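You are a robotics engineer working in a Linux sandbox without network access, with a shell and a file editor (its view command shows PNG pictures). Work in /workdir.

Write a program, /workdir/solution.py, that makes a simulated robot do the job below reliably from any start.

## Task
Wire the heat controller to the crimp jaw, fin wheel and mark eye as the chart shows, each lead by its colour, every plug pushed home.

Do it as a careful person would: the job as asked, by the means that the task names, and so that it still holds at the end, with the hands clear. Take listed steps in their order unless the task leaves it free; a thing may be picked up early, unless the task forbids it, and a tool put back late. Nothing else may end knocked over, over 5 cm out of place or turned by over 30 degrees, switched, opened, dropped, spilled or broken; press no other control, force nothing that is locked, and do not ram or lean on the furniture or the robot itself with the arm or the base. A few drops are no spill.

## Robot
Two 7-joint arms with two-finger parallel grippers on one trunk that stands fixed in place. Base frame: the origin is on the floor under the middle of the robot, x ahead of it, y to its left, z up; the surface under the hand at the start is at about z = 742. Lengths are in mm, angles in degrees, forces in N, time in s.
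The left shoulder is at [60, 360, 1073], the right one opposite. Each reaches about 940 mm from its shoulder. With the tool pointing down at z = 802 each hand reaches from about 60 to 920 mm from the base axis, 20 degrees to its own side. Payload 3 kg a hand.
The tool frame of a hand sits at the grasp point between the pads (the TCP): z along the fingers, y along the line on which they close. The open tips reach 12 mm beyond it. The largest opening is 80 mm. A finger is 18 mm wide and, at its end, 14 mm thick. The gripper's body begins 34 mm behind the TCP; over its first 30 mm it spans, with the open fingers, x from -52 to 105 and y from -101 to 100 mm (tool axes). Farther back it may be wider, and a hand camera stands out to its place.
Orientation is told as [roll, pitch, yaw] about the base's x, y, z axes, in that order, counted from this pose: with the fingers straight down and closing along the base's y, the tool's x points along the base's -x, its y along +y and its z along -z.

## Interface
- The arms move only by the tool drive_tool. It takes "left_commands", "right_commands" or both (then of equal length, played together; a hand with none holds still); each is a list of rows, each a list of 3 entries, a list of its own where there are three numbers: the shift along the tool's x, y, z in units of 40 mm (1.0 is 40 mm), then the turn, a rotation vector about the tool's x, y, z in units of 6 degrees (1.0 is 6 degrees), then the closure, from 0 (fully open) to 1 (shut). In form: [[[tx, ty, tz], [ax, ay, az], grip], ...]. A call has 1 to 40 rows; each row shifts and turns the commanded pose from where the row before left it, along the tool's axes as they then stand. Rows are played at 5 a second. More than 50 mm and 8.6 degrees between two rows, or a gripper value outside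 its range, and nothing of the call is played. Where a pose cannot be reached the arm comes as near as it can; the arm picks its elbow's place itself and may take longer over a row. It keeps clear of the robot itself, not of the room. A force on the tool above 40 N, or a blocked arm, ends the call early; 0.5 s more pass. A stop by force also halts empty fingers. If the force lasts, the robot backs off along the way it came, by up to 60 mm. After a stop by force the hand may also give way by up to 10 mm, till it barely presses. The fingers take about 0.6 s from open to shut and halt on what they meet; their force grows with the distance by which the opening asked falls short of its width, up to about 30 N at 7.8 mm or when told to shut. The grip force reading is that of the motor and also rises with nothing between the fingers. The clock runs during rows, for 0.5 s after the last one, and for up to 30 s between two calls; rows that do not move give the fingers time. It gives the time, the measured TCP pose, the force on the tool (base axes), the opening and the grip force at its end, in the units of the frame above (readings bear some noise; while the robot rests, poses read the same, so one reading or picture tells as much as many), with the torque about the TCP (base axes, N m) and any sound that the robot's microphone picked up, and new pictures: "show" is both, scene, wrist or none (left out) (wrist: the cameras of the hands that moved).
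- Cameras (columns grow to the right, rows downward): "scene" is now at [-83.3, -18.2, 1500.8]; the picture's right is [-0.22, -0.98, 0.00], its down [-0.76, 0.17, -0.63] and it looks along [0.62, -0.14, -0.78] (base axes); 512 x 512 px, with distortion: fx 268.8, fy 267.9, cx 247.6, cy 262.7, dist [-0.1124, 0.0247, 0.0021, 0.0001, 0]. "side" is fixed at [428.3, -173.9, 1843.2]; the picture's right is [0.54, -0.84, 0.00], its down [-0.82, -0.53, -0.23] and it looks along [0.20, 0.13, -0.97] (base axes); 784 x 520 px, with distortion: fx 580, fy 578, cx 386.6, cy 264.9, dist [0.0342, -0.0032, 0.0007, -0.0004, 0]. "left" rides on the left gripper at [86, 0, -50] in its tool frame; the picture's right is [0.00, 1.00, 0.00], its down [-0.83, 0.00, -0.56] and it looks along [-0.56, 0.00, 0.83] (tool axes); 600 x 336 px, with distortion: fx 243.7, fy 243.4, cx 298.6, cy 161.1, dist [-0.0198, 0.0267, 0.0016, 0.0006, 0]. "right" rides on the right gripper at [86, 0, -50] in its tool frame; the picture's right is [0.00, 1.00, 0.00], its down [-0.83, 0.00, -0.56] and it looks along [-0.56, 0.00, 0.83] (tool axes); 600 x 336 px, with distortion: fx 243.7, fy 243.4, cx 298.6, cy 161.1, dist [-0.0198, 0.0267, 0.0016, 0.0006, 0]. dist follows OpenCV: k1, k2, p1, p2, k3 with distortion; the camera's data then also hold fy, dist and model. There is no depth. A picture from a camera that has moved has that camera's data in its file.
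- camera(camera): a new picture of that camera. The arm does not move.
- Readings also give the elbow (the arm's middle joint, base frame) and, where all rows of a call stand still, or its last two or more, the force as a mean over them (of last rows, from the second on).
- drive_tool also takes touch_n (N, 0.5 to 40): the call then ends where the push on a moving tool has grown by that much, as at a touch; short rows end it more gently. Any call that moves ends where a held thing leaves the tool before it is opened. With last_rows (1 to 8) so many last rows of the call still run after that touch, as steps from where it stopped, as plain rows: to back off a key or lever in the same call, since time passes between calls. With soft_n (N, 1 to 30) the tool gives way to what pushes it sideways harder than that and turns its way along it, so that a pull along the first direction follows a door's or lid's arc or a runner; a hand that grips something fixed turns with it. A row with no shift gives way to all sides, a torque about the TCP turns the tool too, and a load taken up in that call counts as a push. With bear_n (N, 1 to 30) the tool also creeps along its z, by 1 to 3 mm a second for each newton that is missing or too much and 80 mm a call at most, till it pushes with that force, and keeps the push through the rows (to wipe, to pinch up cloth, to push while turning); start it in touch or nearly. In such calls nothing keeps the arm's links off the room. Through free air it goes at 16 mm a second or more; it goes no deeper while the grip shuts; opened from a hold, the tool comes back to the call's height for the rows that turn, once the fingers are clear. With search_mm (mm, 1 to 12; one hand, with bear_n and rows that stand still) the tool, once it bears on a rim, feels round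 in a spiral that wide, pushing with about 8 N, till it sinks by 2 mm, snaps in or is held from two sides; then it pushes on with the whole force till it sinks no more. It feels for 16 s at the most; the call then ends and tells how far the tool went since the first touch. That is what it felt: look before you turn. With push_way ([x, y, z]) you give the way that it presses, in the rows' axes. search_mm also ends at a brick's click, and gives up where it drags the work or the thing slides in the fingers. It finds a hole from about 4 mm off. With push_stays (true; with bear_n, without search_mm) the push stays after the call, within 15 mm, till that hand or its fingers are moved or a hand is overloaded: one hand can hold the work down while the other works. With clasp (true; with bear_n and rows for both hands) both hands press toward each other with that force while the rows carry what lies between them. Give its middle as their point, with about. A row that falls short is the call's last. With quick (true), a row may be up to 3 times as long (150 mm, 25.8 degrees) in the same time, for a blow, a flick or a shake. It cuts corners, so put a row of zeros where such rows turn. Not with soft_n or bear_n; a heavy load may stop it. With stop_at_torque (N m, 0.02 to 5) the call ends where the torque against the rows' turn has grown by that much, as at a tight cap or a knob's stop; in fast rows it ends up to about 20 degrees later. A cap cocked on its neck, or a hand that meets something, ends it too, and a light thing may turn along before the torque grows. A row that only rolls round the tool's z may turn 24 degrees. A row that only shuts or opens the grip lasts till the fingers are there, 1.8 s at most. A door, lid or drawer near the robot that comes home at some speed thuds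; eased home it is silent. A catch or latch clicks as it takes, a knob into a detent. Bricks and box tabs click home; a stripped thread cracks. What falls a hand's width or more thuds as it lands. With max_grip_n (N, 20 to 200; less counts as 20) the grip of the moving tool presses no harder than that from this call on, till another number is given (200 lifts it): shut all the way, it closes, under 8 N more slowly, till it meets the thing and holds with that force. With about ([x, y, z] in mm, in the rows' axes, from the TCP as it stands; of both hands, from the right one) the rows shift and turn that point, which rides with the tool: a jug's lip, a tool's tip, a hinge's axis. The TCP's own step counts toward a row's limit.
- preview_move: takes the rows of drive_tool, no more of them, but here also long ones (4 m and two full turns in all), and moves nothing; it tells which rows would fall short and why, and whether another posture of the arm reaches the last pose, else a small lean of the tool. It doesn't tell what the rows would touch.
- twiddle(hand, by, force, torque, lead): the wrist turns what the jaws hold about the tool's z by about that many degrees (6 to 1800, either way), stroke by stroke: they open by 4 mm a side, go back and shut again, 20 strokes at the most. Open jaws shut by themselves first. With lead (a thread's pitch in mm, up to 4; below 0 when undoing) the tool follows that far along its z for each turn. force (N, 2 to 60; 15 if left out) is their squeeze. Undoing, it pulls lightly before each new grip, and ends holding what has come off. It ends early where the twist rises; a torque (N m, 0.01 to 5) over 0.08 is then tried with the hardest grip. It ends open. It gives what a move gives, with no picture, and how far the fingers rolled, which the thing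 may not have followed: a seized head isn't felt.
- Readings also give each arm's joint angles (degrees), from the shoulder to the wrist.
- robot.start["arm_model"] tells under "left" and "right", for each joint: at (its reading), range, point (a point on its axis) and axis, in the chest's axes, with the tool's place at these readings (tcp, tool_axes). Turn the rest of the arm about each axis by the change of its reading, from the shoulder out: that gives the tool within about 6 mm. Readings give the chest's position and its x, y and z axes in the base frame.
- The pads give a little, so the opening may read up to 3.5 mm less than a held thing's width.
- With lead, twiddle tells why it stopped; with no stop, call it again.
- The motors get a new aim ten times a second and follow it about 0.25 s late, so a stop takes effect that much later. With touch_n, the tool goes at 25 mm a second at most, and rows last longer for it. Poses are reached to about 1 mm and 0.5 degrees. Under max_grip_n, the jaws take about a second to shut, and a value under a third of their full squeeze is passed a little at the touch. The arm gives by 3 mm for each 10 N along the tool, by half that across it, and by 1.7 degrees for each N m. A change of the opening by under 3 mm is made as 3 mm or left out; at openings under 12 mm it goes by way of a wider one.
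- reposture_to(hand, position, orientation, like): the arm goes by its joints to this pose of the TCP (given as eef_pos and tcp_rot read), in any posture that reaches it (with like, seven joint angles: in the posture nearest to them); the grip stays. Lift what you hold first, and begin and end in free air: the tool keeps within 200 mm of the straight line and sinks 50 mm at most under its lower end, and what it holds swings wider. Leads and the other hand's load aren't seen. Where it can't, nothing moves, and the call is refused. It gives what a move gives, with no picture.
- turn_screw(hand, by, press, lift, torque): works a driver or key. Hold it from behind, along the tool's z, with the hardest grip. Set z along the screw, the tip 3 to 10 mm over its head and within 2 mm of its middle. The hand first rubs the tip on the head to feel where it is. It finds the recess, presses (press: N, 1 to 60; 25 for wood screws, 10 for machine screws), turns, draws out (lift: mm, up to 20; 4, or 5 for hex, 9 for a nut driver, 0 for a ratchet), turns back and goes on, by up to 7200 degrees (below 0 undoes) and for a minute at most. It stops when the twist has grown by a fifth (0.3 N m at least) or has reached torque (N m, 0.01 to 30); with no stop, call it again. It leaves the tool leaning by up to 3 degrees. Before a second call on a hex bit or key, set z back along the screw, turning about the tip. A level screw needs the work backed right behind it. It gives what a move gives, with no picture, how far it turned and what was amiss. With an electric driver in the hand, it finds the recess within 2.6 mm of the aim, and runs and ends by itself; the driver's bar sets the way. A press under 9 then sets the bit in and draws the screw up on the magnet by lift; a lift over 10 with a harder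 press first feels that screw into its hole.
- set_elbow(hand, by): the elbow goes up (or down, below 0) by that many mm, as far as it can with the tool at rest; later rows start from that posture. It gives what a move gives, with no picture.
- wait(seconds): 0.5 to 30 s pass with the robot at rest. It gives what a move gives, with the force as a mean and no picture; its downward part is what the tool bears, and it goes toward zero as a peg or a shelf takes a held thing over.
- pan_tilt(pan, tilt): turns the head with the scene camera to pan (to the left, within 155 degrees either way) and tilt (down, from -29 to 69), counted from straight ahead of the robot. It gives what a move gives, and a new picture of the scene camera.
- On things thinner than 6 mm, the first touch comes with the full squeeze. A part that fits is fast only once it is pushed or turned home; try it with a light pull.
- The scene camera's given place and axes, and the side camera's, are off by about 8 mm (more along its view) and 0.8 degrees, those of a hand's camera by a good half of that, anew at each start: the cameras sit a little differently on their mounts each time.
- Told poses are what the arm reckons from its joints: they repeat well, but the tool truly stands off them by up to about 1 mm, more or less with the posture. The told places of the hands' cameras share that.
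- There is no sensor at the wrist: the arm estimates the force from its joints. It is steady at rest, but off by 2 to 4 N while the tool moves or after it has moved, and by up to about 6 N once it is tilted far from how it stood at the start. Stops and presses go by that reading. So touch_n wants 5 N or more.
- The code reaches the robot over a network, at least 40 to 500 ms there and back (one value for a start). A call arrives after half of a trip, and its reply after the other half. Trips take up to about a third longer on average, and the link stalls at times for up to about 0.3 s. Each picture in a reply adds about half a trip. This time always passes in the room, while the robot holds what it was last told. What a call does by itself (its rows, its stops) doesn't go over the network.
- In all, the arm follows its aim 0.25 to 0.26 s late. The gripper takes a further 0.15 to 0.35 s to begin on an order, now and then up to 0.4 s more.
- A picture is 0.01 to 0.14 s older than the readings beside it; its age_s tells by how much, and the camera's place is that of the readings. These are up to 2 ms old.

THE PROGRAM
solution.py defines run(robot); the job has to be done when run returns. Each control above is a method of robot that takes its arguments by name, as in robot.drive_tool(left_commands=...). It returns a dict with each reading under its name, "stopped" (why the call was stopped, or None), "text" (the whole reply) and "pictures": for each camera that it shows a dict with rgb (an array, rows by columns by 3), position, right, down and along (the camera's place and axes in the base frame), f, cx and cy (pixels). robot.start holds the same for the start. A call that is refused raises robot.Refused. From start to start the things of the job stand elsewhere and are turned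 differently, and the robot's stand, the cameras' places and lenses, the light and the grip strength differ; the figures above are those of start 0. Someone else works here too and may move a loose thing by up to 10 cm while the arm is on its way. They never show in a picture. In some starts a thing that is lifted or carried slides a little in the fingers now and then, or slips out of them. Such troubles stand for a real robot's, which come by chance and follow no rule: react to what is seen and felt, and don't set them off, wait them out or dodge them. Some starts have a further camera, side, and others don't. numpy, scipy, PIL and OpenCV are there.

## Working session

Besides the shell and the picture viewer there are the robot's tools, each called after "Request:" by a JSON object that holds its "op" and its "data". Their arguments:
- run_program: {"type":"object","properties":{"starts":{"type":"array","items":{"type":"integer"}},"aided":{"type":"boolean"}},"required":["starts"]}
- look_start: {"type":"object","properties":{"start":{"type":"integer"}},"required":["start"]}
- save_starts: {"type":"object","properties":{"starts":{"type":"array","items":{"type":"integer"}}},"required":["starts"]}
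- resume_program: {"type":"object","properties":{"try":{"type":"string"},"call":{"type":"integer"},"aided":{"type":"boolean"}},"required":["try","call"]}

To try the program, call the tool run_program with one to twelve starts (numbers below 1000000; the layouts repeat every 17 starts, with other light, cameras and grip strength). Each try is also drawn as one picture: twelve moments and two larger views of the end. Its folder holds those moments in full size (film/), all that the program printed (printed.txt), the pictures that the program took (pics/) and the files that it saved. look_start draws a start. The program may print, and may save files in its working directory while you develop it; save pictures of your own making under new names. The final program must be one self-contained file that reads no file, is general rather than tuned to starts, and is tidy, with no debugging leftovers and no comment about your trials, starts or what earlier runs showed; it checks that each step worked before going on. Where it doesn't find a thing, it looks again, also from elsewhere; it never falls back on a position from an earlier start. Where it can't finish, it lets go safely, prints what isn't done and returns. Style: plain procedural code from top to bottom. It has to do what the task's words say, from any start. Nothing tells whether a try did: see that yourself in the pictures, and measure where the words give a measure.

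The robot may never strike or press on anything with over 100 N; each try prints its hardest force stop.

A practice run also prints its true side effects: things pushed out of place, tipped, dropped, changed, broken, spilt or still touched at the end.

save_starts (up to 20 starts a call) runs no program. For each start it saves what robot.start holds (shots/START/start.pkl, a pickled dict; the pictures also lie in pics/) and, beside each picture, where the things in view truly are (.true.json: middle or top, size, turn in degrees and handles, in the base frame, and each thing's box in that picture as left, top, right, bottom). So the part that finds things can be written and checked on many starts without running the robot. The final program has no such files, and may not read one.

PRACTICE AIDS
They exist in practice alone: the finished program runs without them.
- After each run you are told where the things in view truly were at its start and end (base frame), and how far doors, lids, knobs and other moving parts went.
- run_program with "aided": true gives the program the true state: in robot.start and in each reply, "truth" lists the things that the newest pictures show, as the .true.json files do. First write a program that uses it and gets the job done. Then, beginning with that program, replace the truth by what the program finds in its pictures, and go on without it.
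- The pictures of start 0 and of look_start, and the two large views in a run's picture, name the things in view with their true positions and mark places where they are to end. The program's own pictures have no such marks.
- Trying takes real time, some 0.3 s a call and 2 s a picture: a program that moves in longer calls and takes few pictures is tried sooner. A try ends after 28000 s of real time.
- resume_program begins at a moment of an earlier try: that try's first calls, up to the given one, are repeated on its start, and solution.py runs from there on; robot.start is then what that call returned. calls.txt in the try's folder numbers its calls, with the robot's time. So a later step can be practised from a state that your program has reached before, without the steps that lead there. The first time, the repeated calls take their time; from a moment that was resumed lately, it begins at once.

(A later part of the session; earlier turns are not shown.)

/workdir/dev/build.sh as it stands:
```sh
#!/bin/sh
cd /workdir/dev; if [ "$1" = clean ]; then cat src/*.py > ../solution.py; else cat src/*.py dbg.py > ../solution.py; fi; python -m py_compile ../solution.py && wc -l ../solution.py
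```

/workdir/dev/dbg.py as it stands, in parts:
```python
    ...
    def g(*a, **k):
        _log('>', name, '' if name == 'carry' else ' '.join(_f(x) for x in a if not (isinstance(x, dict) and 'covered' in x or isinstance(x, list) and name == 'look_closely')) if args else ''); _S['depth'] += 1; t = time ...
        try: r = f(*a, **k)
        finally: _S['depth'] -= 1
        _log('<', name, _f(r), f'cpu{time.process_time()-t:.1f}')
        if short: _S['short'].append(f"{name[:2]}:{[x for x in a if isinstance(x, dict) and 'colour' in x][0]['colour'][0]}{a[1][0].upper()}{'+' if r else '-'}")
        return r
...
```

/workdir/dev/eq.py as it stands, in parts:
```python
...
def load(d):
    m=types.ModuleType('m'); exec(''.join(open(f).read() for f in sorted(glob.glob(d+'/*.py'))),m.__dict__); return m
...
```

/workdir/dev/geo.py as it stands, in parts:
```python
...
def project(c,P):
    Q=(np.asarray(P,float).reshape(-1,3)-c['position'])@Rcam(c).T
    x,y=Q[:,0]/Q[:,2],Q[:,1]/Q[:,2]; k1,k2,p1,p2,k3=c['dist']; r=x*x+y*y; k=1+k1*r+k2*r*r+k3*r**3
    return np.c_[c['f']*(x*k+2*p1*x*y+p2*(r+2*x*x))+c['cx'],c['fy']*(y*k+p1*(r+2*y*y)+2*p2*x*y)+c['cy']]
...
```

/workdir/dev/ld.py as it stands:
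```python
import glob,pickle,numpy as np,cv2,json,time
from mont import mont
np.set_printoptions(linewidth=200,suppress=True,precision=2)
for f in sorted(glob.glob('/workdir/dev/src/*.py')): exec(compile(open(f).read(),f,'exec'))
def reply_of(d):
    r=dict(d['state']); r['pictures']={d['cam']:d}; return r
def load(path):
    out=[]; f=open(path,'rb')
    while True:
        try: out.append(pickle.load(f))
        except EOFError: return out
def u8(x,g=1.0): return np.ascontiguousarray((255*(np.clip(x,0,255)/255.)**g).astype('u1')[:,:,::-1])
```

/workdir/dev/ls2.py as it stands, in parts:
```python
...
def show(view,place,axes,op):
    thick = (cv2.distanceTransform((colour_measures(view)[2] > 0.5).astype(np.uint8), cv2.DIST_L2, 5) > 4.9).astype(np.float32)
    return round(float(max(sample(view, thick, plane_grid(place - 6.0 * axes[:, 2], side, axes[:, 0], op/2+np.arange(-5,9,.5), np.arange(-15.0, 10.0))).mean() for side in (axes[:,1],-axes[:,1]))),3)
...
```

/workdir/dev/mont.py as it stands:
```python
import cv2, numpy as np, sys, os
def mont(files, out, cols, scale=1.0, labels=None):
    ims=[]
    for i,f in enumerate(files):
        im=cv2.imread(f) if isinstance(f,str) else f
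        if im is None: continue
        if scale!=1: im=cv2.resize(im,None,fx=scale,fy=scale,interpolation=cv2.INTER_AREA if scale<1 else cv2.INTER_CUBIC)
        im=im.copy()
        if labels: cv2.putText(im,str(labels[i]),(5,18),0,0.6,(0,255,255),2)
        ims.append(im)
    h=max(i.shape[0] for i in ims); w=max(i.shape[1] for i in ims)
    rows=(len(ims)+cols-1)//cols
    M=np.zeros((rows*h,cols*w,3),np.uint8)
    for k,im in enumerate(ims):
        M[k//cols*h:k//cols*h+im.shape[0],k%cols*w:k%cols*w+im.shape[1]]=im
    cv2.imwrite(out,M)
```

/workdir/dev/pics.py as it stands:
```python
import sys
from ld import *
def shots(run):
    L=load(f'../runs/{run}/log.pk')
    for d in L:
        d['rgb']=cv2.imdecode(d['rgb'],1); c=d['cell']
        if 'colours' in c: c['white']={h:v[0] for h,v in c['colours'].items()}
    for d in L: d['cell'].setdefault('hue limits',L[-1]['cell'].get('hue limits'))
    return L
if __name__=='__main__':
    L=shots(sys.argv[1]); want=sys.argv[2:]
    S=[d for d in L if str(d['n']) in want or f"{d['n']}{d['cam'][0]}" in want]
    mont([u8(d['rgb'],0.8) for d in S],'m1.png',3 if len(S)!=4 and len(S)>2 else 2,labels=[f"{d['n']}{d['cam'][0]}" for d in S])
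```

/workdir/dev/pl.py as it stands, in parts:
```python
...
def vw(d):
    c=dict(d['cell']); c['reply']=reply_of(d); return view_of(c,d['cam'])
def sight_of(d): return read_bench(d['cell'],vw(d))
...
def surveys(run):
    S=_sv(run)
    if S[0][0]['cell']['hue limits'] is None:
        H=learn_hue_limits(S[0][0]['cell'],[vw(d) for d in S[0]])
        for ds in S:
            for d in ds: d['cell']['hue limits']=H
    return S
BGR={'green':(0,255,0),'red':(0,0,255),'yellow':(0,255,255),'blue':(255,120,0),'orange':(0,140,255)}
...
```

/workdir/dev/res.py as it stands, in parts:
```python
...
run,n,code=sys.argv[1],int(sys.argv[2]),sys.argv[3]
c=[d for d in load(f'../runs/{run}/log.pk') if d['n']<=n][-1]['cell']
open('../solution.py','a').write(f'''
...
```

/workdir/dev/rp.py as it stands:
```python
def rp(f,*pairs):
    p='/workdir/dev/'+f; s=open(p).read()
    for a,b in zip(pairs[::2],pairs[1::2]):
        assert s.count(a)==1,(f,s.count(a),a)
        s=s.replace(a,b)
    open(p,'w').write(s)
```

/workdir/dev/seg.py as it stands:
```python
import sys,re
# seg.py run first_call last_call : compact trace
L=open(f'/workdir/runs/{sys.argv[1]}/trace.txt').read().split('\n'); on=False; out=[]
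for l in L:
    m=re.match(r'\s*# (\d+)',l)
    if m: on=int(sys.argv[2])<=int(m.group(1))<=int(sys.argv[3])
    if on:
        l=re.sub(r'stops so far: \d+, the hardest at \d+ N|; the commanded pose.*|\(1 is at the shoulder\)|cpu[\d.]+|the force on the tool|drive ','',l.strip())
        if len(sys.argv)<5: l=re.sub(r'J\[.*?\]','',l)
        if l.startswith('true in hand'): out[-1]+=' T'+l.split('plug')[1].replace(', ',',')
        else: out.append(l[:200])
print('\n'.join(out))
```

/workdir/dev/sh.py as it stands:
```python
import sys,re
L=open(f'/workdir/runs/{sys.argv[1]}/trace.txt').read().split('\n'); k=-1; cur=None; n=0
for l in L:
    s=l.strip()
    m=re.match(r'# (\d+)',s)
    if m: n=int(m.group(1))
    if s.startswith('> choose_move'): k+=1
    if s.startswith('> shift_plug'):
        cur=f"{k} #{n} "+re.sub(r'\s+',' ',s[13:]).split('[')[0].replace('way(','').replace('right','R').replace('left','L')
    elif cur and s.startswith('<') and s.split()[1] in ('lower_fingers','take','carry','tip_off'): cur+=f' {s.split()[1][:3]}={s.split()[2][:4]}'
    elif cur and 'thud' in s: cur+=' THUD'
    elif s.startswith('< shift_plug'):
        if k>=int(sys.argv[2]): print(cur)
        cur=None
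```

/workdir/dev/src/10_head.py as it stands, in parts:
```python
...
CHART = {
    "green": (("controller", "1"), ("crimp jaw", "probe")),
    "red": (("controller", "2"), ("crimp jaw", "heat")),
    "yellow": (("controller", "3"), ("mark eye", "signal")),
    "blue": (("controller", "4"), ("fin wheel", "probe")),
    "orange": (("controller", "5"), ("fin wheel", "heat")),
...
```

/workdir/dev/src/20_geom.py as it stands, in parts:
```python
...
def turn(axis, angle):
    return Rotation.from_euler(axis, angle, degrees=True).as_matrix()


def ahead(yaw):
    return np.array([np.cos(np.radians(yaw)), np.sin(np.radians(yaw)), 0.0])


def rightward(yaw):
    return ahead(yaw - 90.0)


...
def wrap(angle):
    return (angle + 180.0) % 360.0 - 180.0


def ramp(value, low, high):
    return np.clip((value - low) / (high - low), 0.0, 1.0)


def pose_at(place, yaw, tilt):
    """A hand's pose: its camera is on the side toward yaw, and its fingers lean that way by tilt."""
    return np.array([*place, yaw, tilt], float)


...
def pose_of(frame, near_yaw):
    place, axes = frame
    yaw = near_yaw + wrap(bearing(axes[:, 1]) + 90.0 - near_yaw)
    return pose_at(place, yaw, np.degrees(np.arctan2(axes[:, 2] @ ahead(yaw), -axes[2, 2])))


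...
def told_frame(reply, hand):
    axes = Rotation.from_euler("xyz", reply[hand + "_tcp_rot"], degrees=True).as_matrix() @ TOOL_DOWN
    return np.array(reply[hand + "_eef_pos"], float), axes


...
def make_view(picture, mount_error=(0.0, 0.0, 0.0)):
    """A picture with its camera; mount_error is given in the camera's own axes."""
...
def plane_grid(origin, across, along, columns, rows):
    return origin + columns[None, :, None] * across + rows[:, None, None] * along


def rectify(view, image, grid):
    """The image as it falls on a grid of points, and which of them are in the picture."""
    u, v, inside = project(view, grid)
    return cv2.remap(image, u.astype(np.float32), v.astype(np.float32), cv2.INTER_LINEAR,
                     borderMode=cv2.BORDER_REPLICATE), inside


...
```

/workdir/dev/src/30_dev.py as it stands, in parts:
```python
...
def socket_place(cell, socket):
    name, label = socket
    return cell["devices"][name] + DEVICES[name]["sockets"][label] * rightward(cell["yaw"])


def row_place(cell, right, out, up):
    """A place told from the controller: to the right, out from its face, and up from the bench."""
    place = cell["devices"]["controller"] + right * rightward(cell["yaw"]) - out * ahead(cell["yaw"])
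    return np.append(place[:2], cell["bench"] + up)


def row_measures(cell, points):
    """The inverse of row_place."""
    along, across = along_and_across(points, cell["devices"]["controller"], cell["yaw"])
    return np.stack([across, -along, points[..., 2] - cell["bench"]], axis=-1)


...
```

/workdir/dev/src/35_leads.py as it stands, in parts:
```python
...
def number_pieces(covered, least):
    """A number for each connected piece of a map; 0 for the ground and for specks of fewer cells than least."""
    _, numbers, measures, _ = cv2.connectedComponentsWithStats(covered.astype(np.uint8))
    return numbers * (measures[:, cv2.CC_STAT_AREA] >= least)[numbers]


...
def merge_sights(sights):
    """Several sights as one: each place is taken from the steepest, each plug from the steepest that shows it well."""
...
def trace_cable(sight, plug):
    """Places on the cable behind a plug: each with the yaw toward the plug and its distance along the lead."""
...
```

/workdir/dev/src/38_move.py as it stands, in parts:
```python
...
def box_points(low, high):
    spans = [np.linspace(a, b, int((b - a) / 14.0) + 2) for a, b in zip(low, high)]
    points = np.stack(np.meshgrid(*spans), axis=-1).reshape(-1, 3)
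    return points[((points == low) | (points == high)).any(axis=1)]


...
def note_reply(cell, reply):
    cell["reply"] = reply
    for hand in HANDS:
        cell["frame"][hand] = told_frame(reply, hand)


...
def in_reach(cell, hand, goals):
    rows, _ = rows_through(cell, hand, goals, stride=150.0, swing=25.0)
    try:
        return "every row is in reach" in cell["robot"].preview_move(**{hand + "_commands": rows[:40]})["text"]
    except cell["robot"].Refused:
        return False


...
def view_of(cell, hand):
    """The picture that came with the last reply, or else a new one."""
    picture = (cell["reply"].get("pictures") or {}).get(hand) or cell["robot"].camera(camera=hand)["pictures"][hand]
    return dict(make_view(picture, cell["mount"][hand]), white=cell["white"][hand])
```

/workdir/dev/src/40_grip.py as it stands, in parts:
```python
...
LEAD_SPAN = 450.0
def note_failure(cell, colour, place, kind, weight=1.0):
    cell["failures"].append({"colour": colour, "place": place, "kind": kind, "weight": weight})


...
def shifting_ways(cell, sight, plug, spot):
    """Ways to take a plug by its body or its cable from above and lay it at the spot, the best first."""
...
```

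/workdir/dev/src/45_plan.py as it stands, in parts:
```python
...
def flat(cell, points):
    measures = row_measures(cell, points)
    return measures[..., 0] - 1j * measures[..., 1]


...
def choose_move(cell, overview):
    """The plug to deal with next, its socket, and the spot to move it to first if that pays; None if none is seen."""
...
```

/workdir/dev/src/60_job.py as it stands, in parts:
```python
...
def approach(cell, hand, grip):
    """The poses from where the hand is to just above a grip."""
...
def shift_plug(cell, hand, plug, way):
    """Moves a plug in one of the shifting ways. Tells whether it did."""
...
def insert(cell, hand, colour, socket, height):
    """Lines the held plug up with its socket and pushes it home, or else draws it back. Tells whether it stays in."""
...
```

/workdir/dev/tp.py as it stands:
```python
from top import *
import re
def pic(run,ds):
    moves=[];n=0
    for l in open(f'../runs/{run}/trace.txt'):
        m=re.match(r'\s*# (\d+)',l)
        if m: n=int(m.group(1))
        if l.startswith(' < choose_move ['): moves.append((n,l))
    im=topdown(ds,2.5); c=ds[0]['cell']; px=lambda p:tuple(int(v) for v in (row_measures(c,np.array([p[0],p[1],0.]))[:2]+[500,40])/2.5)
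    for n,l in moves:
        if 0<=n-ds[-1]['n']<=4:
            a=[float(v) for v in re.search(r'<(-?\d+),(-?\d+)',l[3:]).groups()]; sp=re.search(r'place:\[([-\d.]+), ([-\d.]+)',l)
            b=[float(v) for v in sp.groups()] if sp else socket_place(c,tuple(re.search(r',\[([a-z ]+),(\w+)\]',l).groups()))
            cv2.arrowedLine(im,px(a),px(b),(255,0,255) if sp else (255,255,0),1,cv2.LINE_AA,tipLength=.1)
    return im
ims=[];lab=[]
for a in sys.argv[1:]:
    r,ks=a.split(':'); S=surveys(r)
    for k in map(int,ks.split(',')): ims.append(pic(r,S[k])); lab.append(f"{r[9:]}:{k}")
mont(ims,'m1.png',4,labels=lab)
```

```bash
cd /workdir/dev && cat > cp.py <<'EOF'
from top import *
run=sys.argv[1]; D={d['n']:d for d in load(f'../runs/{run}/log.pk')}; ims=[]
for n in map(int,sys.argv[2].split(',')):
    d=D[n]; rgb=cv2.imdecode(d['rgb'],1) if d['rgb'].ndim<3 else d['rgb']; d=dict(d,rgb=rgb)
    c=dict(d['cell']); c['reply']=reply_of(d); v=view_of(c,d['cam']); g=pose_of(told_frame(d['state'],d['cam']),0)
    im=u8(rgb,0.7)
    for h,col in ((3,(255,0,255)),(15,(255,255,0))):
        s=plane_grid(np.append(g[:2],c['bench']+h),rightward(g[3]),ahead(g[3]),np.array([-8.,8]),np.array([-6.,6]))
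        u,w,_=project(v,s.reshape(-1,3)[[0,1,3,2]]); cv2.polylines(im,[np.stack([u,w],1).astype(np.int32)],True,col,1)
    ims.append(im[60:,130:470])
mont(ims,'m1.png',4,labels=sys.argv[2].split(','))
EOF
python cp.py 032_start212 434,445,538,548
```

```text
(no output)
```

View /workdir/dev/m1.png

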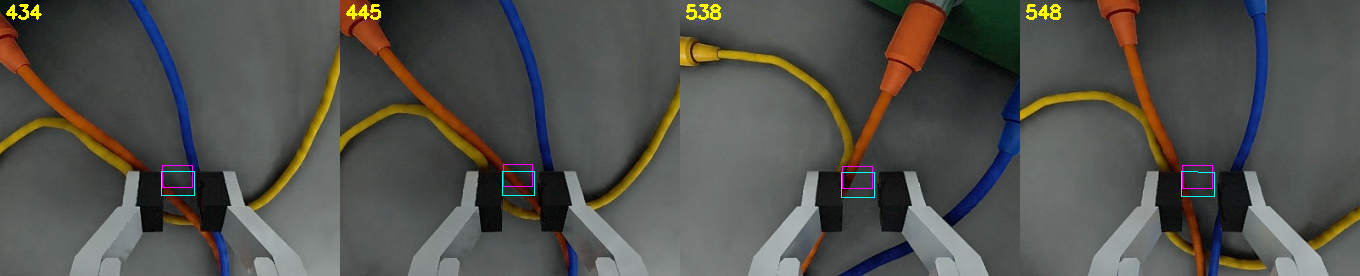

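```bash
cd /workdir/dev && cat > tc.py <<'EOF'
from pl import *
import ld,re
def trace2(sight, plug):
    covered = cKDTree(sight["covered"][plug["colour"]])
    place, yaw, lost, trace = plug["place"] - 26.0 * ahead(plug["yaw"]), plug["yaw"], 0, []
    bends = np.arange(-35.0, 36.0, 5.0)
    for distance in np.arange(34.0, 300.0, 8.0):
        spread, look = (2.0, 30.0) if lost > 1 else (1.0, 15.0)
        ways = np.array([ahead(yaw + spread * bend) for bend in bends])
        near, far = (covered.query_ball_point(place - reach * ways, 3.0, return_length=True) for reach in (8.0, look))
        best = np.argmax(near + 0.5 * far - 0.03 * np.abs(bends))
        place, yaw = place - 8.0 * ways[best], yaw + spread * bends[best]
        lost = 0 if near[best] >= 4 else lost + 1
        if lost > 6:
            break
        if not lost:
            trace.append({"place": place, "yaw": yaw, "distance": distance})
    return trace
run=sys.argv[1]; S=surveys(run); D=load(f'../runs/{run}/log.pk'); ims=[]
for k in map(int,sys.argv[2].split(',')):
    ds=S[k]; d=[x for x in D if x['n']>ds[-1]['n']][0]; d=dict(d,rgb=cv2.imdecode(d['rgb'],1)); c=d['cell']
    sg=sight_of(d); SS=[sight_of(x) for x in ds]; sg['covered']=merge_sights([sg]+SS)['covered']
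    p=max((q for q in sg['plugs'] if q['colour']=='yellow'),key=lambda q:q['score']); spot=choose_move(ds[0]['cell'],merge_sights(SS))[2]
    im=np.zeros((260,440,3),'u1'); px=lambda q:tuple(int(v) for v in row_measures(c,q)[:2]+[20,0])
    for col,P in sg['covered'].items():
        for q in P: cv2.circle(im,px(q),1,BGR[col],-1)
    for name,f,colr,r in (('old',trace_cable,(255,0,255),4),('new',trace2,(255,255,255),2)):
        for h in f(sg,p): cv2.circle(im,px(h['place']),r,colr,1)
        ld.trace_cable=f; w=next(shifting_ways(c,sg,p,spot)); print(k,name,w['hold']['distance'],round(w['cost']),np.round(flat(c,w['grip'][:3])),np.round(flat(c,w['laid'][:3])))
    ims.append(im)
mont(ims,'m1.png',3,labels=sys.argv[2].split(','))
EOF
python tc.py 032_start212 19,20,28
```

```text
19 old 178.0 380 (220-127j) (261-169j)
19 new 178.0 380 (220-127j) (261-169j)
20 old 178.0 627 (213-127j) (239-160j)
20 new 178.0 627 (213-127j) (239-160j)
28 old 138.0 1001 (220-90j) (257-126j)
28 new 138.0 1001 (220-90j) (257-126j)
```

View /workdir/dev/m1.png

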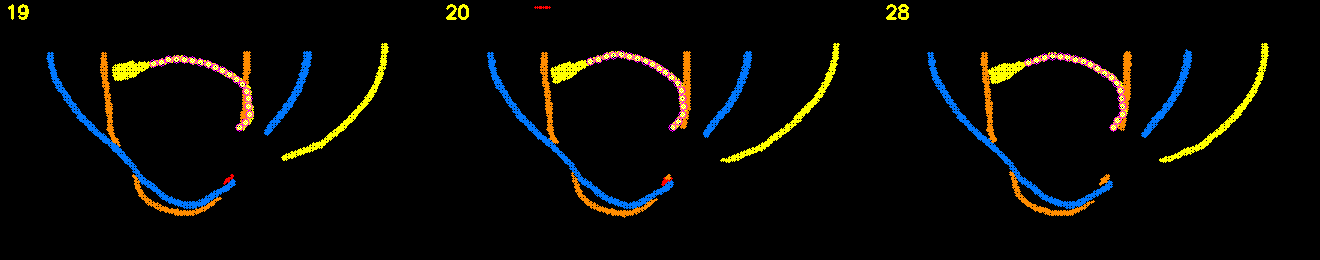

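```bash
cd /workdir/dev && mkdir -p old/v7 && cp src/*.py old/v7/ && cat > e15.py <<'EOF'
from rp import rp
rp('src/38_move.py',
'''def view_of(cell, hand):
    """The picture that came with the last reply, or else a new one."""
    picture = (cell["reply"].get("pictures") or {}).get(hand) or cell["robot"].camera(camera=hand)["pictures"][hand]
    return dict(make_view(picture, cell["mount"][hand]), white=cell["white"][hand])
''','''def finger_part(cell, hand, view):
    """1 in a hand's picture wherever its own fingers show."""
    (place, axes), part = cell["frame"][hand], np.zeros_like(view["log"])
    corners = FINGER_CORNERS + [0.0, cell["reply"][hand + "_opening"] / 2, 0.0]
    for side in (1.0, -1.0):
        fill_hull(view, part, place + (corners * [1.0, side, 1.0]) @ axes.T, 1.0)
    return part


def view_of(cell, hand):
    """The picture that came with the last reply, or else a new one."""
    picture = (cell["reply"].get("pictures") or {}).get(hand) or cell["robot"].camera(camera=hand)["pictures"][hand]
    view = make_view(picture, cell["mount"][hand])
    return dict(view, white=cell["white"][hand], fingers=finger_part(cell, hand, view))
''',
'''    box_points((-45, -45, -200), (45, 45, -115))])
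''','''    box_points((-45, -45, -200), (45, 45, -115))])

# A finger's outline in the tool's axes, counted from its pad.
FINGER_CORNERS = np.array([(x, y, z) for x in (-10.0, 10.0)
                           for y, z in ((-1.0, 12.0), (14.0, 12.0), (-1.0, -6.0), (18.0, -36.0), (38.0, -36.0))])
''')
rp('src/35_leads.py',
'''def blot_box(cell, view, image, box):
    """Blacks out a box, given in row measures, in a picture."""
    corners = np.array([row_place(cell, right, out, up) for right in np.linspace(*box[:, 0], 5)
                        for out in box[:, 1] for up in np.linspace(*box[:, 2], 5)])
    u, v, _ = project(view, corners[(corners - view["place"]) @ view["axes"][2] > 15.0])
    if len(u) > 2:
        cv2.fillConvexPoly(image, cv2.convexHull(np.stack([u, v], axis=1).round().astype(np.int32)), 0.0)
''','''def fill_hull(view, image, corners, value):
    u, v, _ = project(view, corners[(corners - view["place"]) @ view["axes"][2] > 15.0])
    if len(u) > 2:
        cv2.fillConvexPoly(image, cv2.convexHull(np.stack([u, v], axis=1).round().astype(np.int32)), value)


def blot_box(cell, view, image, box):
    """Blacks out a box, given in row measures, in a picture."""
    corners = np.array([row_place(cell, right, out, up) for right in np.linspace(*box[:, 0], 5)
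                        for out in box[:, 1] for up in np.linspace(*box[:, 2], 5)])
    fill_hull(view, image, corners, 0.0)
''',
'''    sight = {"view": view, "grid": grid, "masks": {}, "maps": {}, "covered": {}, "plugs": []}
''','''    hidden, inside = rectify(view, view["fingers"], grid)
    sight = {"view": view, "grid": grid, "shown": inside & (hidden == 0.0),
             "masks": {}, "maps": {}, "covered": {}, "plugs": []}
''',
'''        level, sight["inside"] = rectify(view, loose, grid)
        sight["maps"][colour] = number_pieces((level > 0.5) & sight["inside"], 8) > 0
''','''        sight["maps"][colour] = number_pieces((rectify(view, loose, grid)[0] > 0.5) & inside, 8) > 0
''',
'''1e4 * ~sight["inside"]
''','''1e4 * ~sight["shown"]
''',
'''    """Several sights as one: each place is taken from the steepest, each plug from the steepest that shows it well."""
''','''    """Several sights as one: each place and each plug is taken from the nearest that shows it well."""
''')
rp('src/60_job.py','ROUNDS = 80','ROUNDS = 120')
EOF
python e15.py && grep -n '"inside"' src/*.py; python tc.py 032_start212 19,20,28 && python - <<'EOF'
import sys; sys.path.insert(0,'/workdir/dev')
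from pl import *
D=load('../runs/032_start212/log.pk'); ims=[]
for cam in ('left','right'):
    d=[x for x in D if x['n']>428 and x['cam']==cam and x['state'][cam+'_opening']>70 and x['state'][cam+'_eef_pos'][2]<880][0]; d=dict(d,rgb=cv2.imdecode(d['rgb'],1)); v=vw(d); im=u8(d['rgb'],.7)
    cv2.drawContours(im,cv2.findContours(v['fingers'].astype('u1'),0,1)[0],-1,(255,0,255),1); ims.append(im[150:])
a=cv2.imread('m1.png'); b=np.hstack(ims); b=np.pad(b,((0,0),(0,a.shape[1]-b.shape[1]),(0,0))); cv2.imwrite('m1.png',np.vstack([a,b]))
EOF
```

```text
19 old 178.0 380 (220-127j) (261-169j)
19 new 178.0 380 (220-127j) (261-169j)
20 old 178.0 627 (213-127j) (239-160j)
20 new 178.0 627 (213-127j) (239-160j)
28 old 138.0 1001 (220-90j) (257-126j)
28 new 138.0 1001 (220-90j) (257-126j)
```

View /workdir/dev/m1.png

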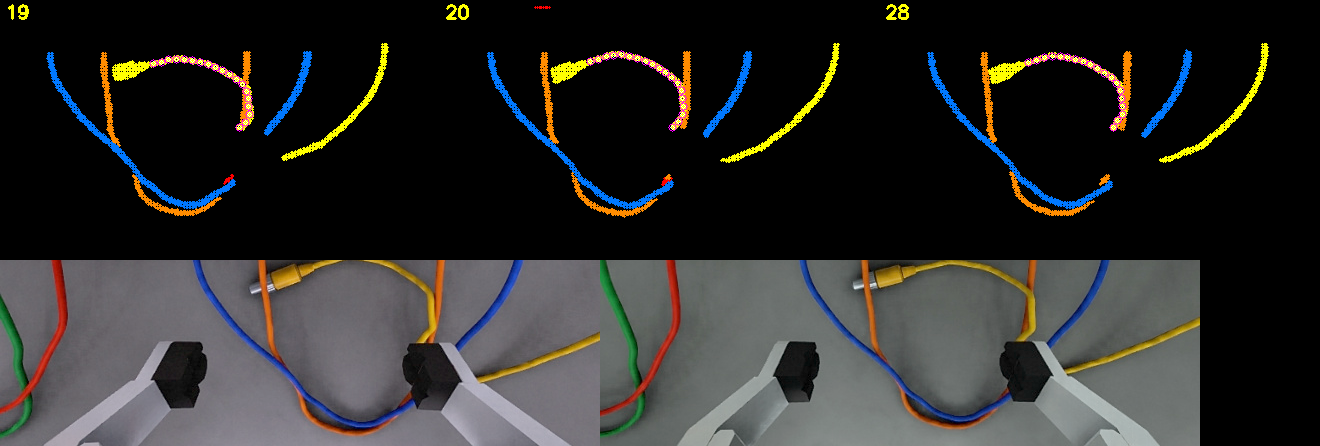

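```bash
cd /workdir/dev && python - <<'EOF'
from rp import rp
rp('pl.py',"c=dict(d['cell']); c['reply']=reply_of(d); return view_of(c,d['cam'])","c=dict(d['cell'],frame={}); note_reply(c,reply_of(d)); return view_of(c,d['cam'])")
EOF
cat > fg.py <<'EOF'
from pl import *
D=load('../runs/032_start212/log.pk'); ims=[]
for cam in ('left','right'):
    d=[x for x in D if x['n']>428 and x['cam']==cam and x['state'][cam+'_opening']>70 and x['state'][cam+'_eef_pos'][2]<880][0]; d=dict(d,rgb=cv2.imdecode(d['rgb'],1)); v=vw(d); im=u8(d['rgb'],.7)
    cv2.drawContours(im,cv2.findContours(v['fingers'].astype('u1'),0,1)[0],-1,(255,0,255),1); ims.append(im[190:])
a=cv2.imread('m1.png'); b=np.hstack(ims); b=np.pad(b,((0,0),(0,a.shape[1]-b.shape[1]),(0,0))); cv2.imwrite('m1.png',np.vstack([a,b]))
EOF
python tc.py 032_start212 19,20,28 && python fg.py
```

```text
19 old 138.0 506 (227-91j) (231-200j)
19 new 274.0 460 (265-161j) (215-278j)
20 old 138.0 916 (221-91j) (258-127j)
20 new 138.0 916 (221-91j) (258-127j)
28 old 258.0 478 (254-166j) (61-236j)
28 new 266.0 454 (262-164j) (63-244j)
```

View /workdir/dev/m1.png

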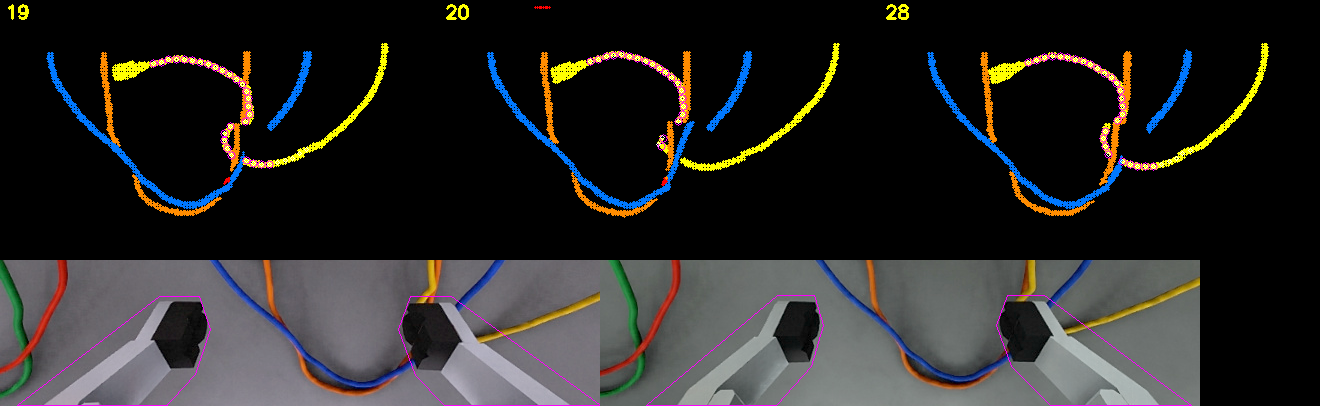

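```bash
cd /workdir/dev && cat > e16.py <<'EOF'
from rp import rp
rp('src/40_grip.py',
'''def laying_cost(cell, plug, hold, laid):
    """What speaks against bringing a hold to this pose: the bench's edge, a seated other end, or a cable left slack."""
    anchors = [socket_place(cell, socket) for socket in CHART[plug["colour"]] if socket in cell["seated"]]
    taut = any(np.linalg.norm(laid[:3] - anchor) > LEAD_SPAN - hold["distance"] for anchor in anchors)
    drawn = np.linalg.norm(laid[:3] - plug["place"]) - hold["distance"]
    return (200.0 * taut + 200.0 * ramp(row_measures(cell, laid[:3])[1], 280.0, 360.0)
            + 80.0 * ramp(hold["distance"], 70.0, 130.0) * ramp(drawn, 100.0, 0.0))
''','''def layings(cell, plug, hold, grip, spot):
    """The poses that a hold may be brought to, with what speaks against each: the bench's edge, a taut or slack cable.

    As a last resort, a hold far behind the plug is swung round the lead's seated end, which draws the plug after it.
    """
    anchors = [socket_place(cell, socket) for socket in CHART[plug["colour"]] if socket in cell["seated"]]
    detours = (0.0, 35.0, -35.0, 70.0, -70.0) if hold["distance"] > 100.0 else (0.0,)
    swings = [(0.2 * abs(detour), plug["place"], spot["place"], wrap(spot["yaw"] - plug["yaw"]) + detour)
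              for detour in detours]
    for anchor in anchors if hold["distance"] > 150.0 else ():
        away = np.sign(np.cross(grip[:3] - anchor, grip[:3] - plug["place"])[2])
        swings.append((120.0, anchor, anchor, 35.0 * away))
    for cost, pivot, goal, swing in swings:
        laid = pose_at(goal + turn("z", swing) @ (grip[:3] - pivot), grip[3] + swing, grip[4])
        taut = any(np.linalg.norm(laid[:3] - anchor) > max(np.linalg.norm(grip[:3] - anchor) + 1.0,
                                                           LEAD_SPAN - hold["distance"]) for anchor in anchors)
        drawn = np.linalg.norm(laid[:3] - plug["place"]) - hold["distance"]
        cost += 200.0 * taut + 200.0 * ramp(row_measures(cell, laid[:3])[1], 280.0, 360.0)
        yield laid, cost + 80.0 * ramp(hold["distance"], 70.0, 130.0) * ramp(drawn, 100.0, 0.0)
''',
'''        detours = (0.0, 35.0, -35.0, 70.0, -70.0) if hold["distance"] > 100.0 else (0.0,)
        for flip''','''        for flip''',
'''                    + 0.5 * abs(tilt - 15.0))
            for detour in detours if abs(turned) < 230.0 else ():
                swing = wrap(spot["yaw"] - plug["yaw"]) + detour
                laid = pose_at(spot["place"] + turn("z", swing) @ (grip[:3] - plug["place"]), grip[3] + swing, tilt)
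                turning = 0.2 * np.abs([turned, flip, detour]).sum()
                ways.append({"cost": cost + turning + laying_cost(cell, plug, hold, laid),
                             "grip": grip, "laid": laid, "opening": opening, "hold": hold})
''','''                    + 0.5 * abs(tilt - 15.0) + 0.2 * (abs(turned) + abs(flip)))
            if abs(turned) < 230.0:
                ways += [{"cost": cost + extra, "grip": grip, "laid": laid, "opening": opening, "hold": hold}
                         for laid, extra in layings(cell, plug, hold, grip, spot)]
''')
rp('src/35_leads.py','np.arange(34.0, 260.0, 8.0)','np.arange(34.0, 300.0, 8.0)')
EOF
python e16.py; python tc.py 032_start212 19,20,21,28; cat res.py; python seg.py 032_start212 424 431 | cut -c1-100
```

```text
19 old 274.0 352 (265-161j) (377-190j)
19 new 274.0 352 (265-161j) (377-190j)
20 old 138.0 916 (221-91j) (258-127j)
20 new 138.0 916 (221-91j) (258-127j)
21 old 138.0 908 (220-92j) (221-227j)
21 new 250.0 327 (254-167j) (372-201j)
28 old 266.0 343 (262-164j) (376-195j)
28 new 266.0 343 (262-164j) (376-195j)
# res.py RUN call hand 'code' : builds a resume test program
import sys,pickle,base64
from ld import load
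run,n,code=sys.argv[1],int(sys.argv[2]),sys.argv[3]
c=[d for d in load(f'../runs/{run}/log.pk') if d['n']<=n][-1]['cell']
open('../solution.py','a').write(f'''
import base64
def _run(robot):
    cell=pickle.loads(base64.b64decode({base64.b64encode(pickle.dumps(c))!r})); cell['robot']=robot; note_reply(cell,robot.start)
    for h in HANDS: adopt_pose(cell,h,cell['pose'][h][3])
    {code}
''')
# 424 1139.6 r [703.2,-68.6,752.4,-147.9,0.1] F[1.9,0.4,2.7] o26.1 
# 425 1140.9 r [703.1,-68.8,752.1,-147.9,0.1] F[2.0,0.2,3.0] o60.1 
# 426 1145.8 r [703.1,-68.3,844.7,-147.9,0.1] F[2.4,2.1,1.2] o60.1 
> laden_side  right
< laden_side None 
< lay_down None 
< shift_plug True 
# 427 1151.1 r [703.7,-67.6,949.3,-147.9,0.1] F[2.2,1.4,0.2] o60.1 
# 428 1156.2 r [697.4,-17.9,951.2,3.6,21.9] F[1.2,-0.3,2.5] o60.1 
# 429 1158.7 l [677.3,331.4,950.7,3.1,22.1] F[-0.4,0.8,-0.5] o79.8  r [699.6,-58.2,950.7,3.4,21.9] F
# 430 1161.1 l [659.0,139.6,951.8,3.3,22.0] F[-1.0,-0.2,-0.5] o79.8  r [681.0,-260.0,950.9,3.5,21.9]
> choose_move
< choose_move [y<739,-15,108;1.30>,[controller,3],{place:[711.9, -64.6, 742.4],yaw:32.01}] 
# 431 1166.0 l [559.4,520.6,985.0,34.9,19.9] F[1.0,-0.9,-0.6] o79.8 
> look_closely  right y<739,-15,108;1.30>
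```

```bash
cd /workdir/dev && ./build.sh && python res.py 032_start212 430 'globals()["ROUNDS"]=14; globals()["take_posture_"]=take_posture; wire_all(cell); stand_clear(cell)' && grep -E '^(429|430|431) ' ../runs/032_start212/calls.txt
```

```text
1768 ../solution.py
429 1158.7 s drive_tool
430 1161.1 s drive_tool
431 1166.0 s drive_tool
```

Request:
{"op": "resume_program", "data": {"try": "032_start212", "call": 430}}

```text
start 212: the program ran to its end; ended at 1708 s after 285 calls; force stops 0; side effects: none; picture: runs/033_start212/film.png
truly, at the start (base frame, mm): green lead middle [615.0, 262.0, 738.0]; green plug middle [738.0, 292.0, 742.0], turned -104.0 degrees; green plug middle [737.0, 182.0, 742.0], turned -113.0 degrees; red lead middle [582.0, 372.0, 739.0]; red plug middle [675.0, 483.0, 742.0], turned -71.0 degrees; red plug middle [684.0, 407.0, 742.0], turned -36.0 degrees; yellow lead middle [632.0, -129.0, 738.0]; yellow plug middle [749.0, -32.0, 742.0], turned -52.0 degrees; yellow plug middle [752.0, -210.0, 742.0], turned -111.0 degrees; blue lead middle [585.0, 71.0, 738.0]; blue plug middle [716.0, 114.0, 742.0], turned -85.0 degrees; blue plug middle [698.0, 71.0, 742.0], turned -65.0 degrees; orange lead middle [610.0, -135.0, 739.0]; orange plug middle [671.0, -40.0, 742.0], turned -70.0 degrees; orange plug middle [769.0, -124.0, 742.0], turned -77.0 degrees
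truly, at the end (base frame, mm): green lead middle [656.0, 245.0, 756.0]; green plug middle [770.0, 331.0, 779.0], turned -86.0 degrees; green plug middle [780.0, 178.0, 780.0], turned -86.0 degrees; red lead middle [667.0, 245.0, 762.0]; red plug middle [767.0, 384.0, 780.0], turned -87.0 degrees; red plug middle [783.0, 133.0, 780.0], turned -87.0 degrees; yellow lead middle [710.0, -170.0, 754.0]; yellow plug middle [733.0, -11.0, 742.0], turned -160.0 degrees; yellow plug middle [808.0, -276.0, 779.0], turned -87.0 degrees; blue lead middle [681.0, -77.0, 761.0]; blue plug middle [788.0, 43.0, 780.0], turned -85.0 degrees; blue plug middle [802.0, -172.0, 779.0], turned -87.0 degrees; orange lead middle [675.0, -75.0, 756.0]; orange plug middle [791.0, -2.0, 779.0], turned -86.0 degrees; orange plug middle [799.0, -120.0, 779.0], turned -86.0 degrees
9 seated; sh:yR- sh:yL- sh:yR- sh:yL- sh:yR- sh:yR- sh:yL- sh:yL- sh:yR- sh:yL- sh:yR-
```

```bash
cd /workdir/dev && python sh.py 033_start212 0; python tp.py 033_start212:0,3,7,13; N=$(python sh.py 033_start212 0 | head -1 | sed 's/.*#\([0-9]*\).*/\1/'); python seg.py 033_start212 $N $((N+8)) | cut -c1-170 | grep -v -E 'preview|laden'
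```

```text
0 #8  R y<740,-16,108;1.32> d138 c471  tak=None
1 #37  L y<738,-15,113;1.31> d162 c710  tak=None
2 #48  R y<738,-13,113;1.32> d138 c1042  tak=None
3 #59  L y<738,-14,112;1.33> d154 c915  tak=None
5 #109  R y<736,-12,113;1.32> d170 c937  tak=None
6 #120  R y<736,-11,113;1.32> d154 c934  tak=None
7 #150  L y<736,-13,112;1.33> d162 c913  tak=None
8 #163  L y<736,-12,112;1.32> d154 c1205  tak=None
9 #175  R y<734,-11,113;1.32> d170 c1093  tak=None
11 #227  L y<735,-12,112;1.32> d170 c1300  tak=None
12 #239  R y<733,-11,113;1.32> d138 c1097  tak=None
> shift_plug  right y<740,-16,108;1.32> way(d138 c471 [728.6, -143.2, 750.6, 37.9, 35.0]->[620.0, -153.2, 750.6, -3.0, 35.0])
> take  right y<740,-16,108;1.32> [728.6, -143.2, 750.6, 37.9, 35.0] 15.00 {place:[728.6, -143.2, 742.4],yaw:37.90,distance:138.00}
# 9 1185.6 r [728.6,-142.5,775.7,37.8,35.0] F[1.4,0.2,3.3] o14.7 
< take None 
# 10 1187.0 r [728.6,-142.5,775.9,37.7,35.0] F[1.2,0.2,3.1] o17.6 
# 11 1191.1 r [728.1,-142.5,845.0,37.8,35.0] F[1.6,-0.3,2.1] o17.7 
< shift_plug False 
# 12 1196.5 r [709.5,-144.1,949.0,37.7,35.0] F[0.5,0.5,3.0] o17.7 
# 13 1198.4 r [696.7,-18.7,949.8,3.0,21.6] F[0.9,-0.9,1.8] o17.7 
# 14 set_e 1199.7 r [696.9,-17.7,949.5,3.3,21.7] F[0.7,-0.2,2.0] o17.7 
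# 15 1202.1 l [677.1,330.6,950.0,3.6,22.3] F[-0.8,-0.5,-0.5] o79.8  r [699.0,-57.7,949.7,3.4,21.9] F[3.0,-0.9,0.3] o79.8 
# 16 1204.6 l [658.3,139.0,950.6,3.6,22.4] F[-0.5,-0.6,-0.9] o79.8  r [681.3,-258.7,949.5,3.4,21.9] F[1.7,0.5,1.8] o79.8 
> choose_move
< choose_move [y<737,-12,113;1.30>,[controller,3],{place:[739.7, -60.1, 742.4],yaw:27.89}] 
```

View /workdir/dev/m1.png

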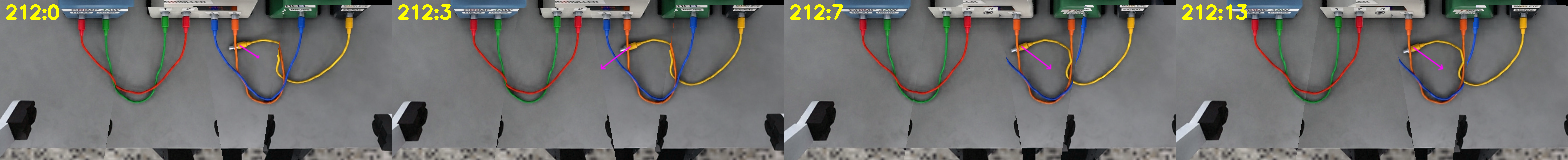

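```bash
cd /workdir/dev; grep -E 'preview' ../runs/033_start212/trace.txt | sed -E 's/^ *# ([0-9]+) preview/\1/' | cut -c1-150 | awk 'NR<=3 || (NR>=6 && NR<=8) || (NR>=26&&NR<=28)'; cat > tw.py <<'EOF'
from pl import *
run=sys.argv[1]; S=surveys(run); D=load(f'../runs/{run}/log.pk')
for k in map(int,sys.argv[2].split(',')):
    ds=S[k]; d=[x for x in D if x['n']>ds[-1]['n']][0]; d=dict(d,rgb=cv2.imdecode(d['rgb'],1)); c=d['cell']
    sg=sight_of(d); SS=[sight_of(x) for x in ds]; sg['covered']=merge_sights([sg]+SS)['covered']
    p=max((q for q in sg['plugs'] if q['colour']=='yellow'),key=lambda q:q['score']); spot={'place':c['shifts']['yellow'][-1],'yaw':30.}
    print(k,d['cam'],trace_cable(sg,p)[-1]['distance'],[(int(w['hold']['distance']),round(w['cost']),int(w['grip'][3]),int(w['grip'][4])) for w,_ in zip(shifting_ways(c,sg,p,spot),range(5))])
EOF
python tw.py 033_start212 0,1,2,3,4,5,6,7
```

```text
8 every row is in reach
19 right hand would fall short: row 5, 6, 7, 8, 9, 10, 11, 12, 13, 14, 15 (row 5: joint 2, 7 at its end (1 is at the shoulder); short by 9.0 mm and 6.
20 right hand would fall short: row 5, 6, 7, 8, 9, 10, 11, 12, 13, 14 (row 5: joint 2, 7 at its end (1 is at the shoulder); short by 28.0 mm and 16.0 
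23 right hand would fall short: row 5, 6, 7, 8, 9, 10, 11, 12, 13, 14 (row 5: joint 7 at its end (1 is at the shoulder); short by 20.0 mm and 12.0 deg
24 right hand would fall short: row 5, 6, 7, 8, 9, 10, 11, 12, 13, 14, 15 (row 5: joint 2, 7 at its end (1 is at the shoulder); short by 15.0 mm and 1
25 right hand would fall short: row 5, 6, 7, 8, 9, 10, 11, 12, 13, 14 (row 5: joint 2, 7 at its end (1 is at the shoulder); short by 35.0 mm and 21.0 
77 left hand would fall short: row 5, 6, 7, 8, 9, 10, 11, 12, 13, 14, 15 (row 5: the arm is stretched; short by 32.0 mm and 20.0 degrees; no clear pos
78 left hand would fall short: row 4, 5, 6, 7, 8, 9, 10, 11, 12, 13, 14, 15 (row 4: the arm is stretched; short by 18.0 mm and 12.0 degrees; no clear 
79 left hand would fall short: row 4, 5, 6, 7, 8, 9, 10, 11, 12, 13, 14, 15 (row 4: the arm is stretched; short by 17.0 mm and 10.0 degrees; no clear 
0 right 210.0 [(138, 494, 42, 35), (138, 501, 42, 35), (138, 698, 42, 35), (138, 726, 42, 35), (138, 736, 42, 35)]
1 right 298.0 [(266, 339, 103, 20), (258, 343, 98, 20), (266, 344, 103, 0), (274, 346, 113, 20), (266, 347, 103, 35)]
2 right 298.0 [(258, 338, 97, 20), (266, 340, 102, 20), (258, 343, 97, 0), (266, 345, 102, 0), (258, 346, 97, 35)]
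3 left 298.0 [(242, 317, 92, 20), (250, 324, 107, 20), (242, 325, 92, 35), (250, 329, 107, 0), (258, 331, 107, 20)]
4 left 298.0 [(266, 346, 102, 20), (274, 346, 102, 20), (266, 351, 102, 0), (274, 351, 102, 0), (282, 352, 107, 20)]
5 right 298.0 [(266, 340, 98, 20), (266, 345, 98, 0), (274, 346, 108, 20), (266, 347, 98, 35), (274, 351, 108, 0)]
6 right 202.0 [(154, 1043, 8, 35), (138, 1045, 28, 35), (154, 1053, 8, 20), (138, 1063, 28, 35), (170, 1087, -26, 35)]
7 right 202.0 [(194, 684, -7, 35), (194, 740, -7, 20), (194, 757, -7, 35), (194, 813, -7, 20), (194, 825, 172, 20)]
```

```bash
cd /workdir/dev && cat > e17.py <<'EOF'
from rp import rp
rp('src/10_head.py','import combinations, product','import combinations, islice, product')
rp('src/60_job.py',
'''    for way, _ in zip(shifting_ways(cell, sight, seen, spot), range(14)):
        if in_reach(cell, hand, approach(cell, hand, way["grip"]) + [way["grip"]] + way["carry"] + [way["laid"]]):
            shift_plug(cell, hand, seen, way)
            note_failure(cell, plug["colour"], way["hold"]["place"], "hold")
            return True
    return False
''','''    way = first_in_reach(cell, hand, islice(shifting_ways(cell, sight, seen, spot), 40))
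    if way is None:
        return False
    shift_plug(cell, hand, seen, way)
    note_failure(cell, plug["colour"], way["hold"]["place"], "hold")
    return True
''',
'''def attempt(cell,''','''def first_in_reach(cell, hand, ways):
    """The first shifting way that is in the hand's reach, or None; of ways with like angles only one is tested."""
    missed = []
    for way in ways:
        angles = np.append(way["grip"][3:], way["laid"][3])
        if all(np.abs(angles - other).max() > 12.0 for other in missed):
            if in_reach(cell, hand, approach(cell, hand, way["grip"]) + [way["grip"]] + way["carry"] + [way["laid"]]):
                return way
            missed.append(angles)
    return None


def attempt(cell,''')
EOF
python e17.py && ./build.sh && python res.py 032_start212 430 'globals()["ROUNDS"]=14; wire_all(cell); stand_clear(cell)'
```

```text
1780 ../solution.py
```

Request:
{"op": "resume_program", "data": {"try": "032_start212", "call": 430}}

```text
start 212: the program ran to its end; ended at 1866 s after 246 calls; force stops 0; side effects: none; picture: runs/034_start212/film.png
truly, at the start (base frame, mm): green lead middle [615.0, 262.0, 738.0]; green plug middle [738.0, 292.0, 742.0], turned -104.0 degrees; green plug middle [737.0, 182.0, 742.0], turned -113.0 degrees; red lead middle [582.0, 372.0, 739.0]; red plug middle [675.0, 483.0, 742.0], turned -71.0 degrees; red plug middle [684.0, 407.0, 742.0], turned -36.0 degrees; yellow lead middle [632.0, -129.0, 738.0]; yellow plug middle [749.0, -32.0, 742.0], turned -52.0 degrees; yellow plug middle [752.0, -210.0, 742.0], turned -111.0 degrees; blue lead middle [585.0, 71.0, 738.0]; blue plug middle [716.0, 114.0, 742.0], turned -85.0 degrees; blue plug middle [698.0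, 71.0, 742.0], turned -65.0 degrees; orange lead middle [610.0, -135.0, 739.0]; orange plug middle [671.0, -40.0, 742.0], turned -70.0 degrees; orange plug middle [769.0, -124.0, 742.0], turned -77.0 degrees
truly, at the end (base frame, mm): green lead middle [656.0, 245.0, 756.0]; green plug middle [770.0, 331.0, 779.0], turned -86.0 degrees; green plug middle [780.0, 178.0, 780.0], turned -86.0 degrees; red lead middle [667.0, 245.0, 762.0]; red plug middle [767.0, 384.0, 780.0], turned -87.0 degrees; red plug middle [783.0, 133.0, 780.0], turned -87.0 degrees; yellow lead middle [676.0, -271.0, 759.0]; yellow plug middle [760.0, -223.0, 742.0], turned 141.0 degrees; yellow plug middle [808.0, -276.0, 779.0], turned -86.0 degrees; blue lead middle [685.0, -89.0, 759.0]; blue plug middle [788.0, 43.0, 779.0], turned -85.0 degrees; blue plug middle [802.0, -173.0, 779.0], turned -86.0 degrees; orange lead middle [683.0, -98.0, 756.0]; orange plug middle [791.0, -2.0, 779.0], turned -86.0 degrees; orange plug middle [799.0, -121.0, 779.0], turned -85.0 degrees
9 seated; sh:yR- sh:yR+ sh:yR- sh:yR+ sh:yR+ sh:yR+ pl:yR- sh:yR+ sh:yR- sh:yR- sh:yR- sh:yR- sh:yR- sh:yR+
```

```bash
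cd /workdir/dev; python sh.py 034_start212 0; python tp.py 034_start212:2,4,5,6,7,8,10,13; awk '/> plug_in/,/< plug_in/' ../runs/034_start212/trace.txt | sed -E 's/J\[[^]]*\]//; s/^ *//' | cut -c1-150 | head -16
```

```text
0 #8  R y<740,-16,108;1.31> d138 c466  tak=None
1 #28  R y<738,-14,113;1.33> d274 c375  low=True tak=3.30 car=True
2 #47  R y<678,-122,112;1.01> d-11 c143  low=True tak=13.4 car=Fals
3 #70  R y<677,-120,115;1.27> d10 c119  low=True tak=13.5 car=True
4 #89  R y<650,-90,100;1.33> d5 c55  low=True tak=13.5 car=True
5 #106  R y<689,-84,88;1.31> d5 c58  low=True tak=13.5 car=True
7 #135  R y<714,-168,70;1.05> d42 c68  low=True tak=3.10 car=True tip=True tip=True tip=True tip=True
8 #176  R y<736,-105,59;1.33> d154 c189  tak=None
9 #186  R y<734,-98,65;1.32> d170 c215  tak=None
10 #196  R y<735,-98,65;1.33> d154 c335  low=True tak=0.00
11 #210  R y<735,-97,64;1.32> d170 c345  tak=None
12 #220  R y<735,-97,65;1.33> d130 c452  tak=None
13 #231  R y<736,-89,69;1.32> d74 c527  low=True tak=2.80 car=True
> plug_in  right y<703,-178,53;1.03> [controller,3]
> take  right y<703,-178,53;1.03> [698.6, -183.2, 751.4, 52.6, 45.0] 21.00
# 123 drive 1478.6 r [698.8,-182.4,777.8,52.6,45.2] F[0.3,1.1,3.1] o21.4 
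# 124 drive 1479.8 r [699.5,-184.0,768.7,55.5,45.2] F[0.2,0.8,2.3] o21.4 
> lower_fingers  right [698.7, -184.5, 751.4, 55.4, 45.0] False 1.00
# 125 drive 1482.0 r [699.6,-183.9,759.6,55.5,45.2] F[0.4,1.6,4.4] o21.5  stopped in row 8 (right hand): the force on the tool changed by as much as w
< lower_fingers False cpu0.0
< take None cpu0.1
# 126 drive 1482.9 r [699.2,-183.9,759.7,55.4,45.2] F[-0.9,0.5,3.4] o23.6 
# 127 drive 1487.6 r [698.5,-184.3,844.5,55.4,45.2] F[0.2,0.5,2.4] o23.7 
> laden_side  right
< laden_side None cpu0.0
< plug_in False cpu0.1
```

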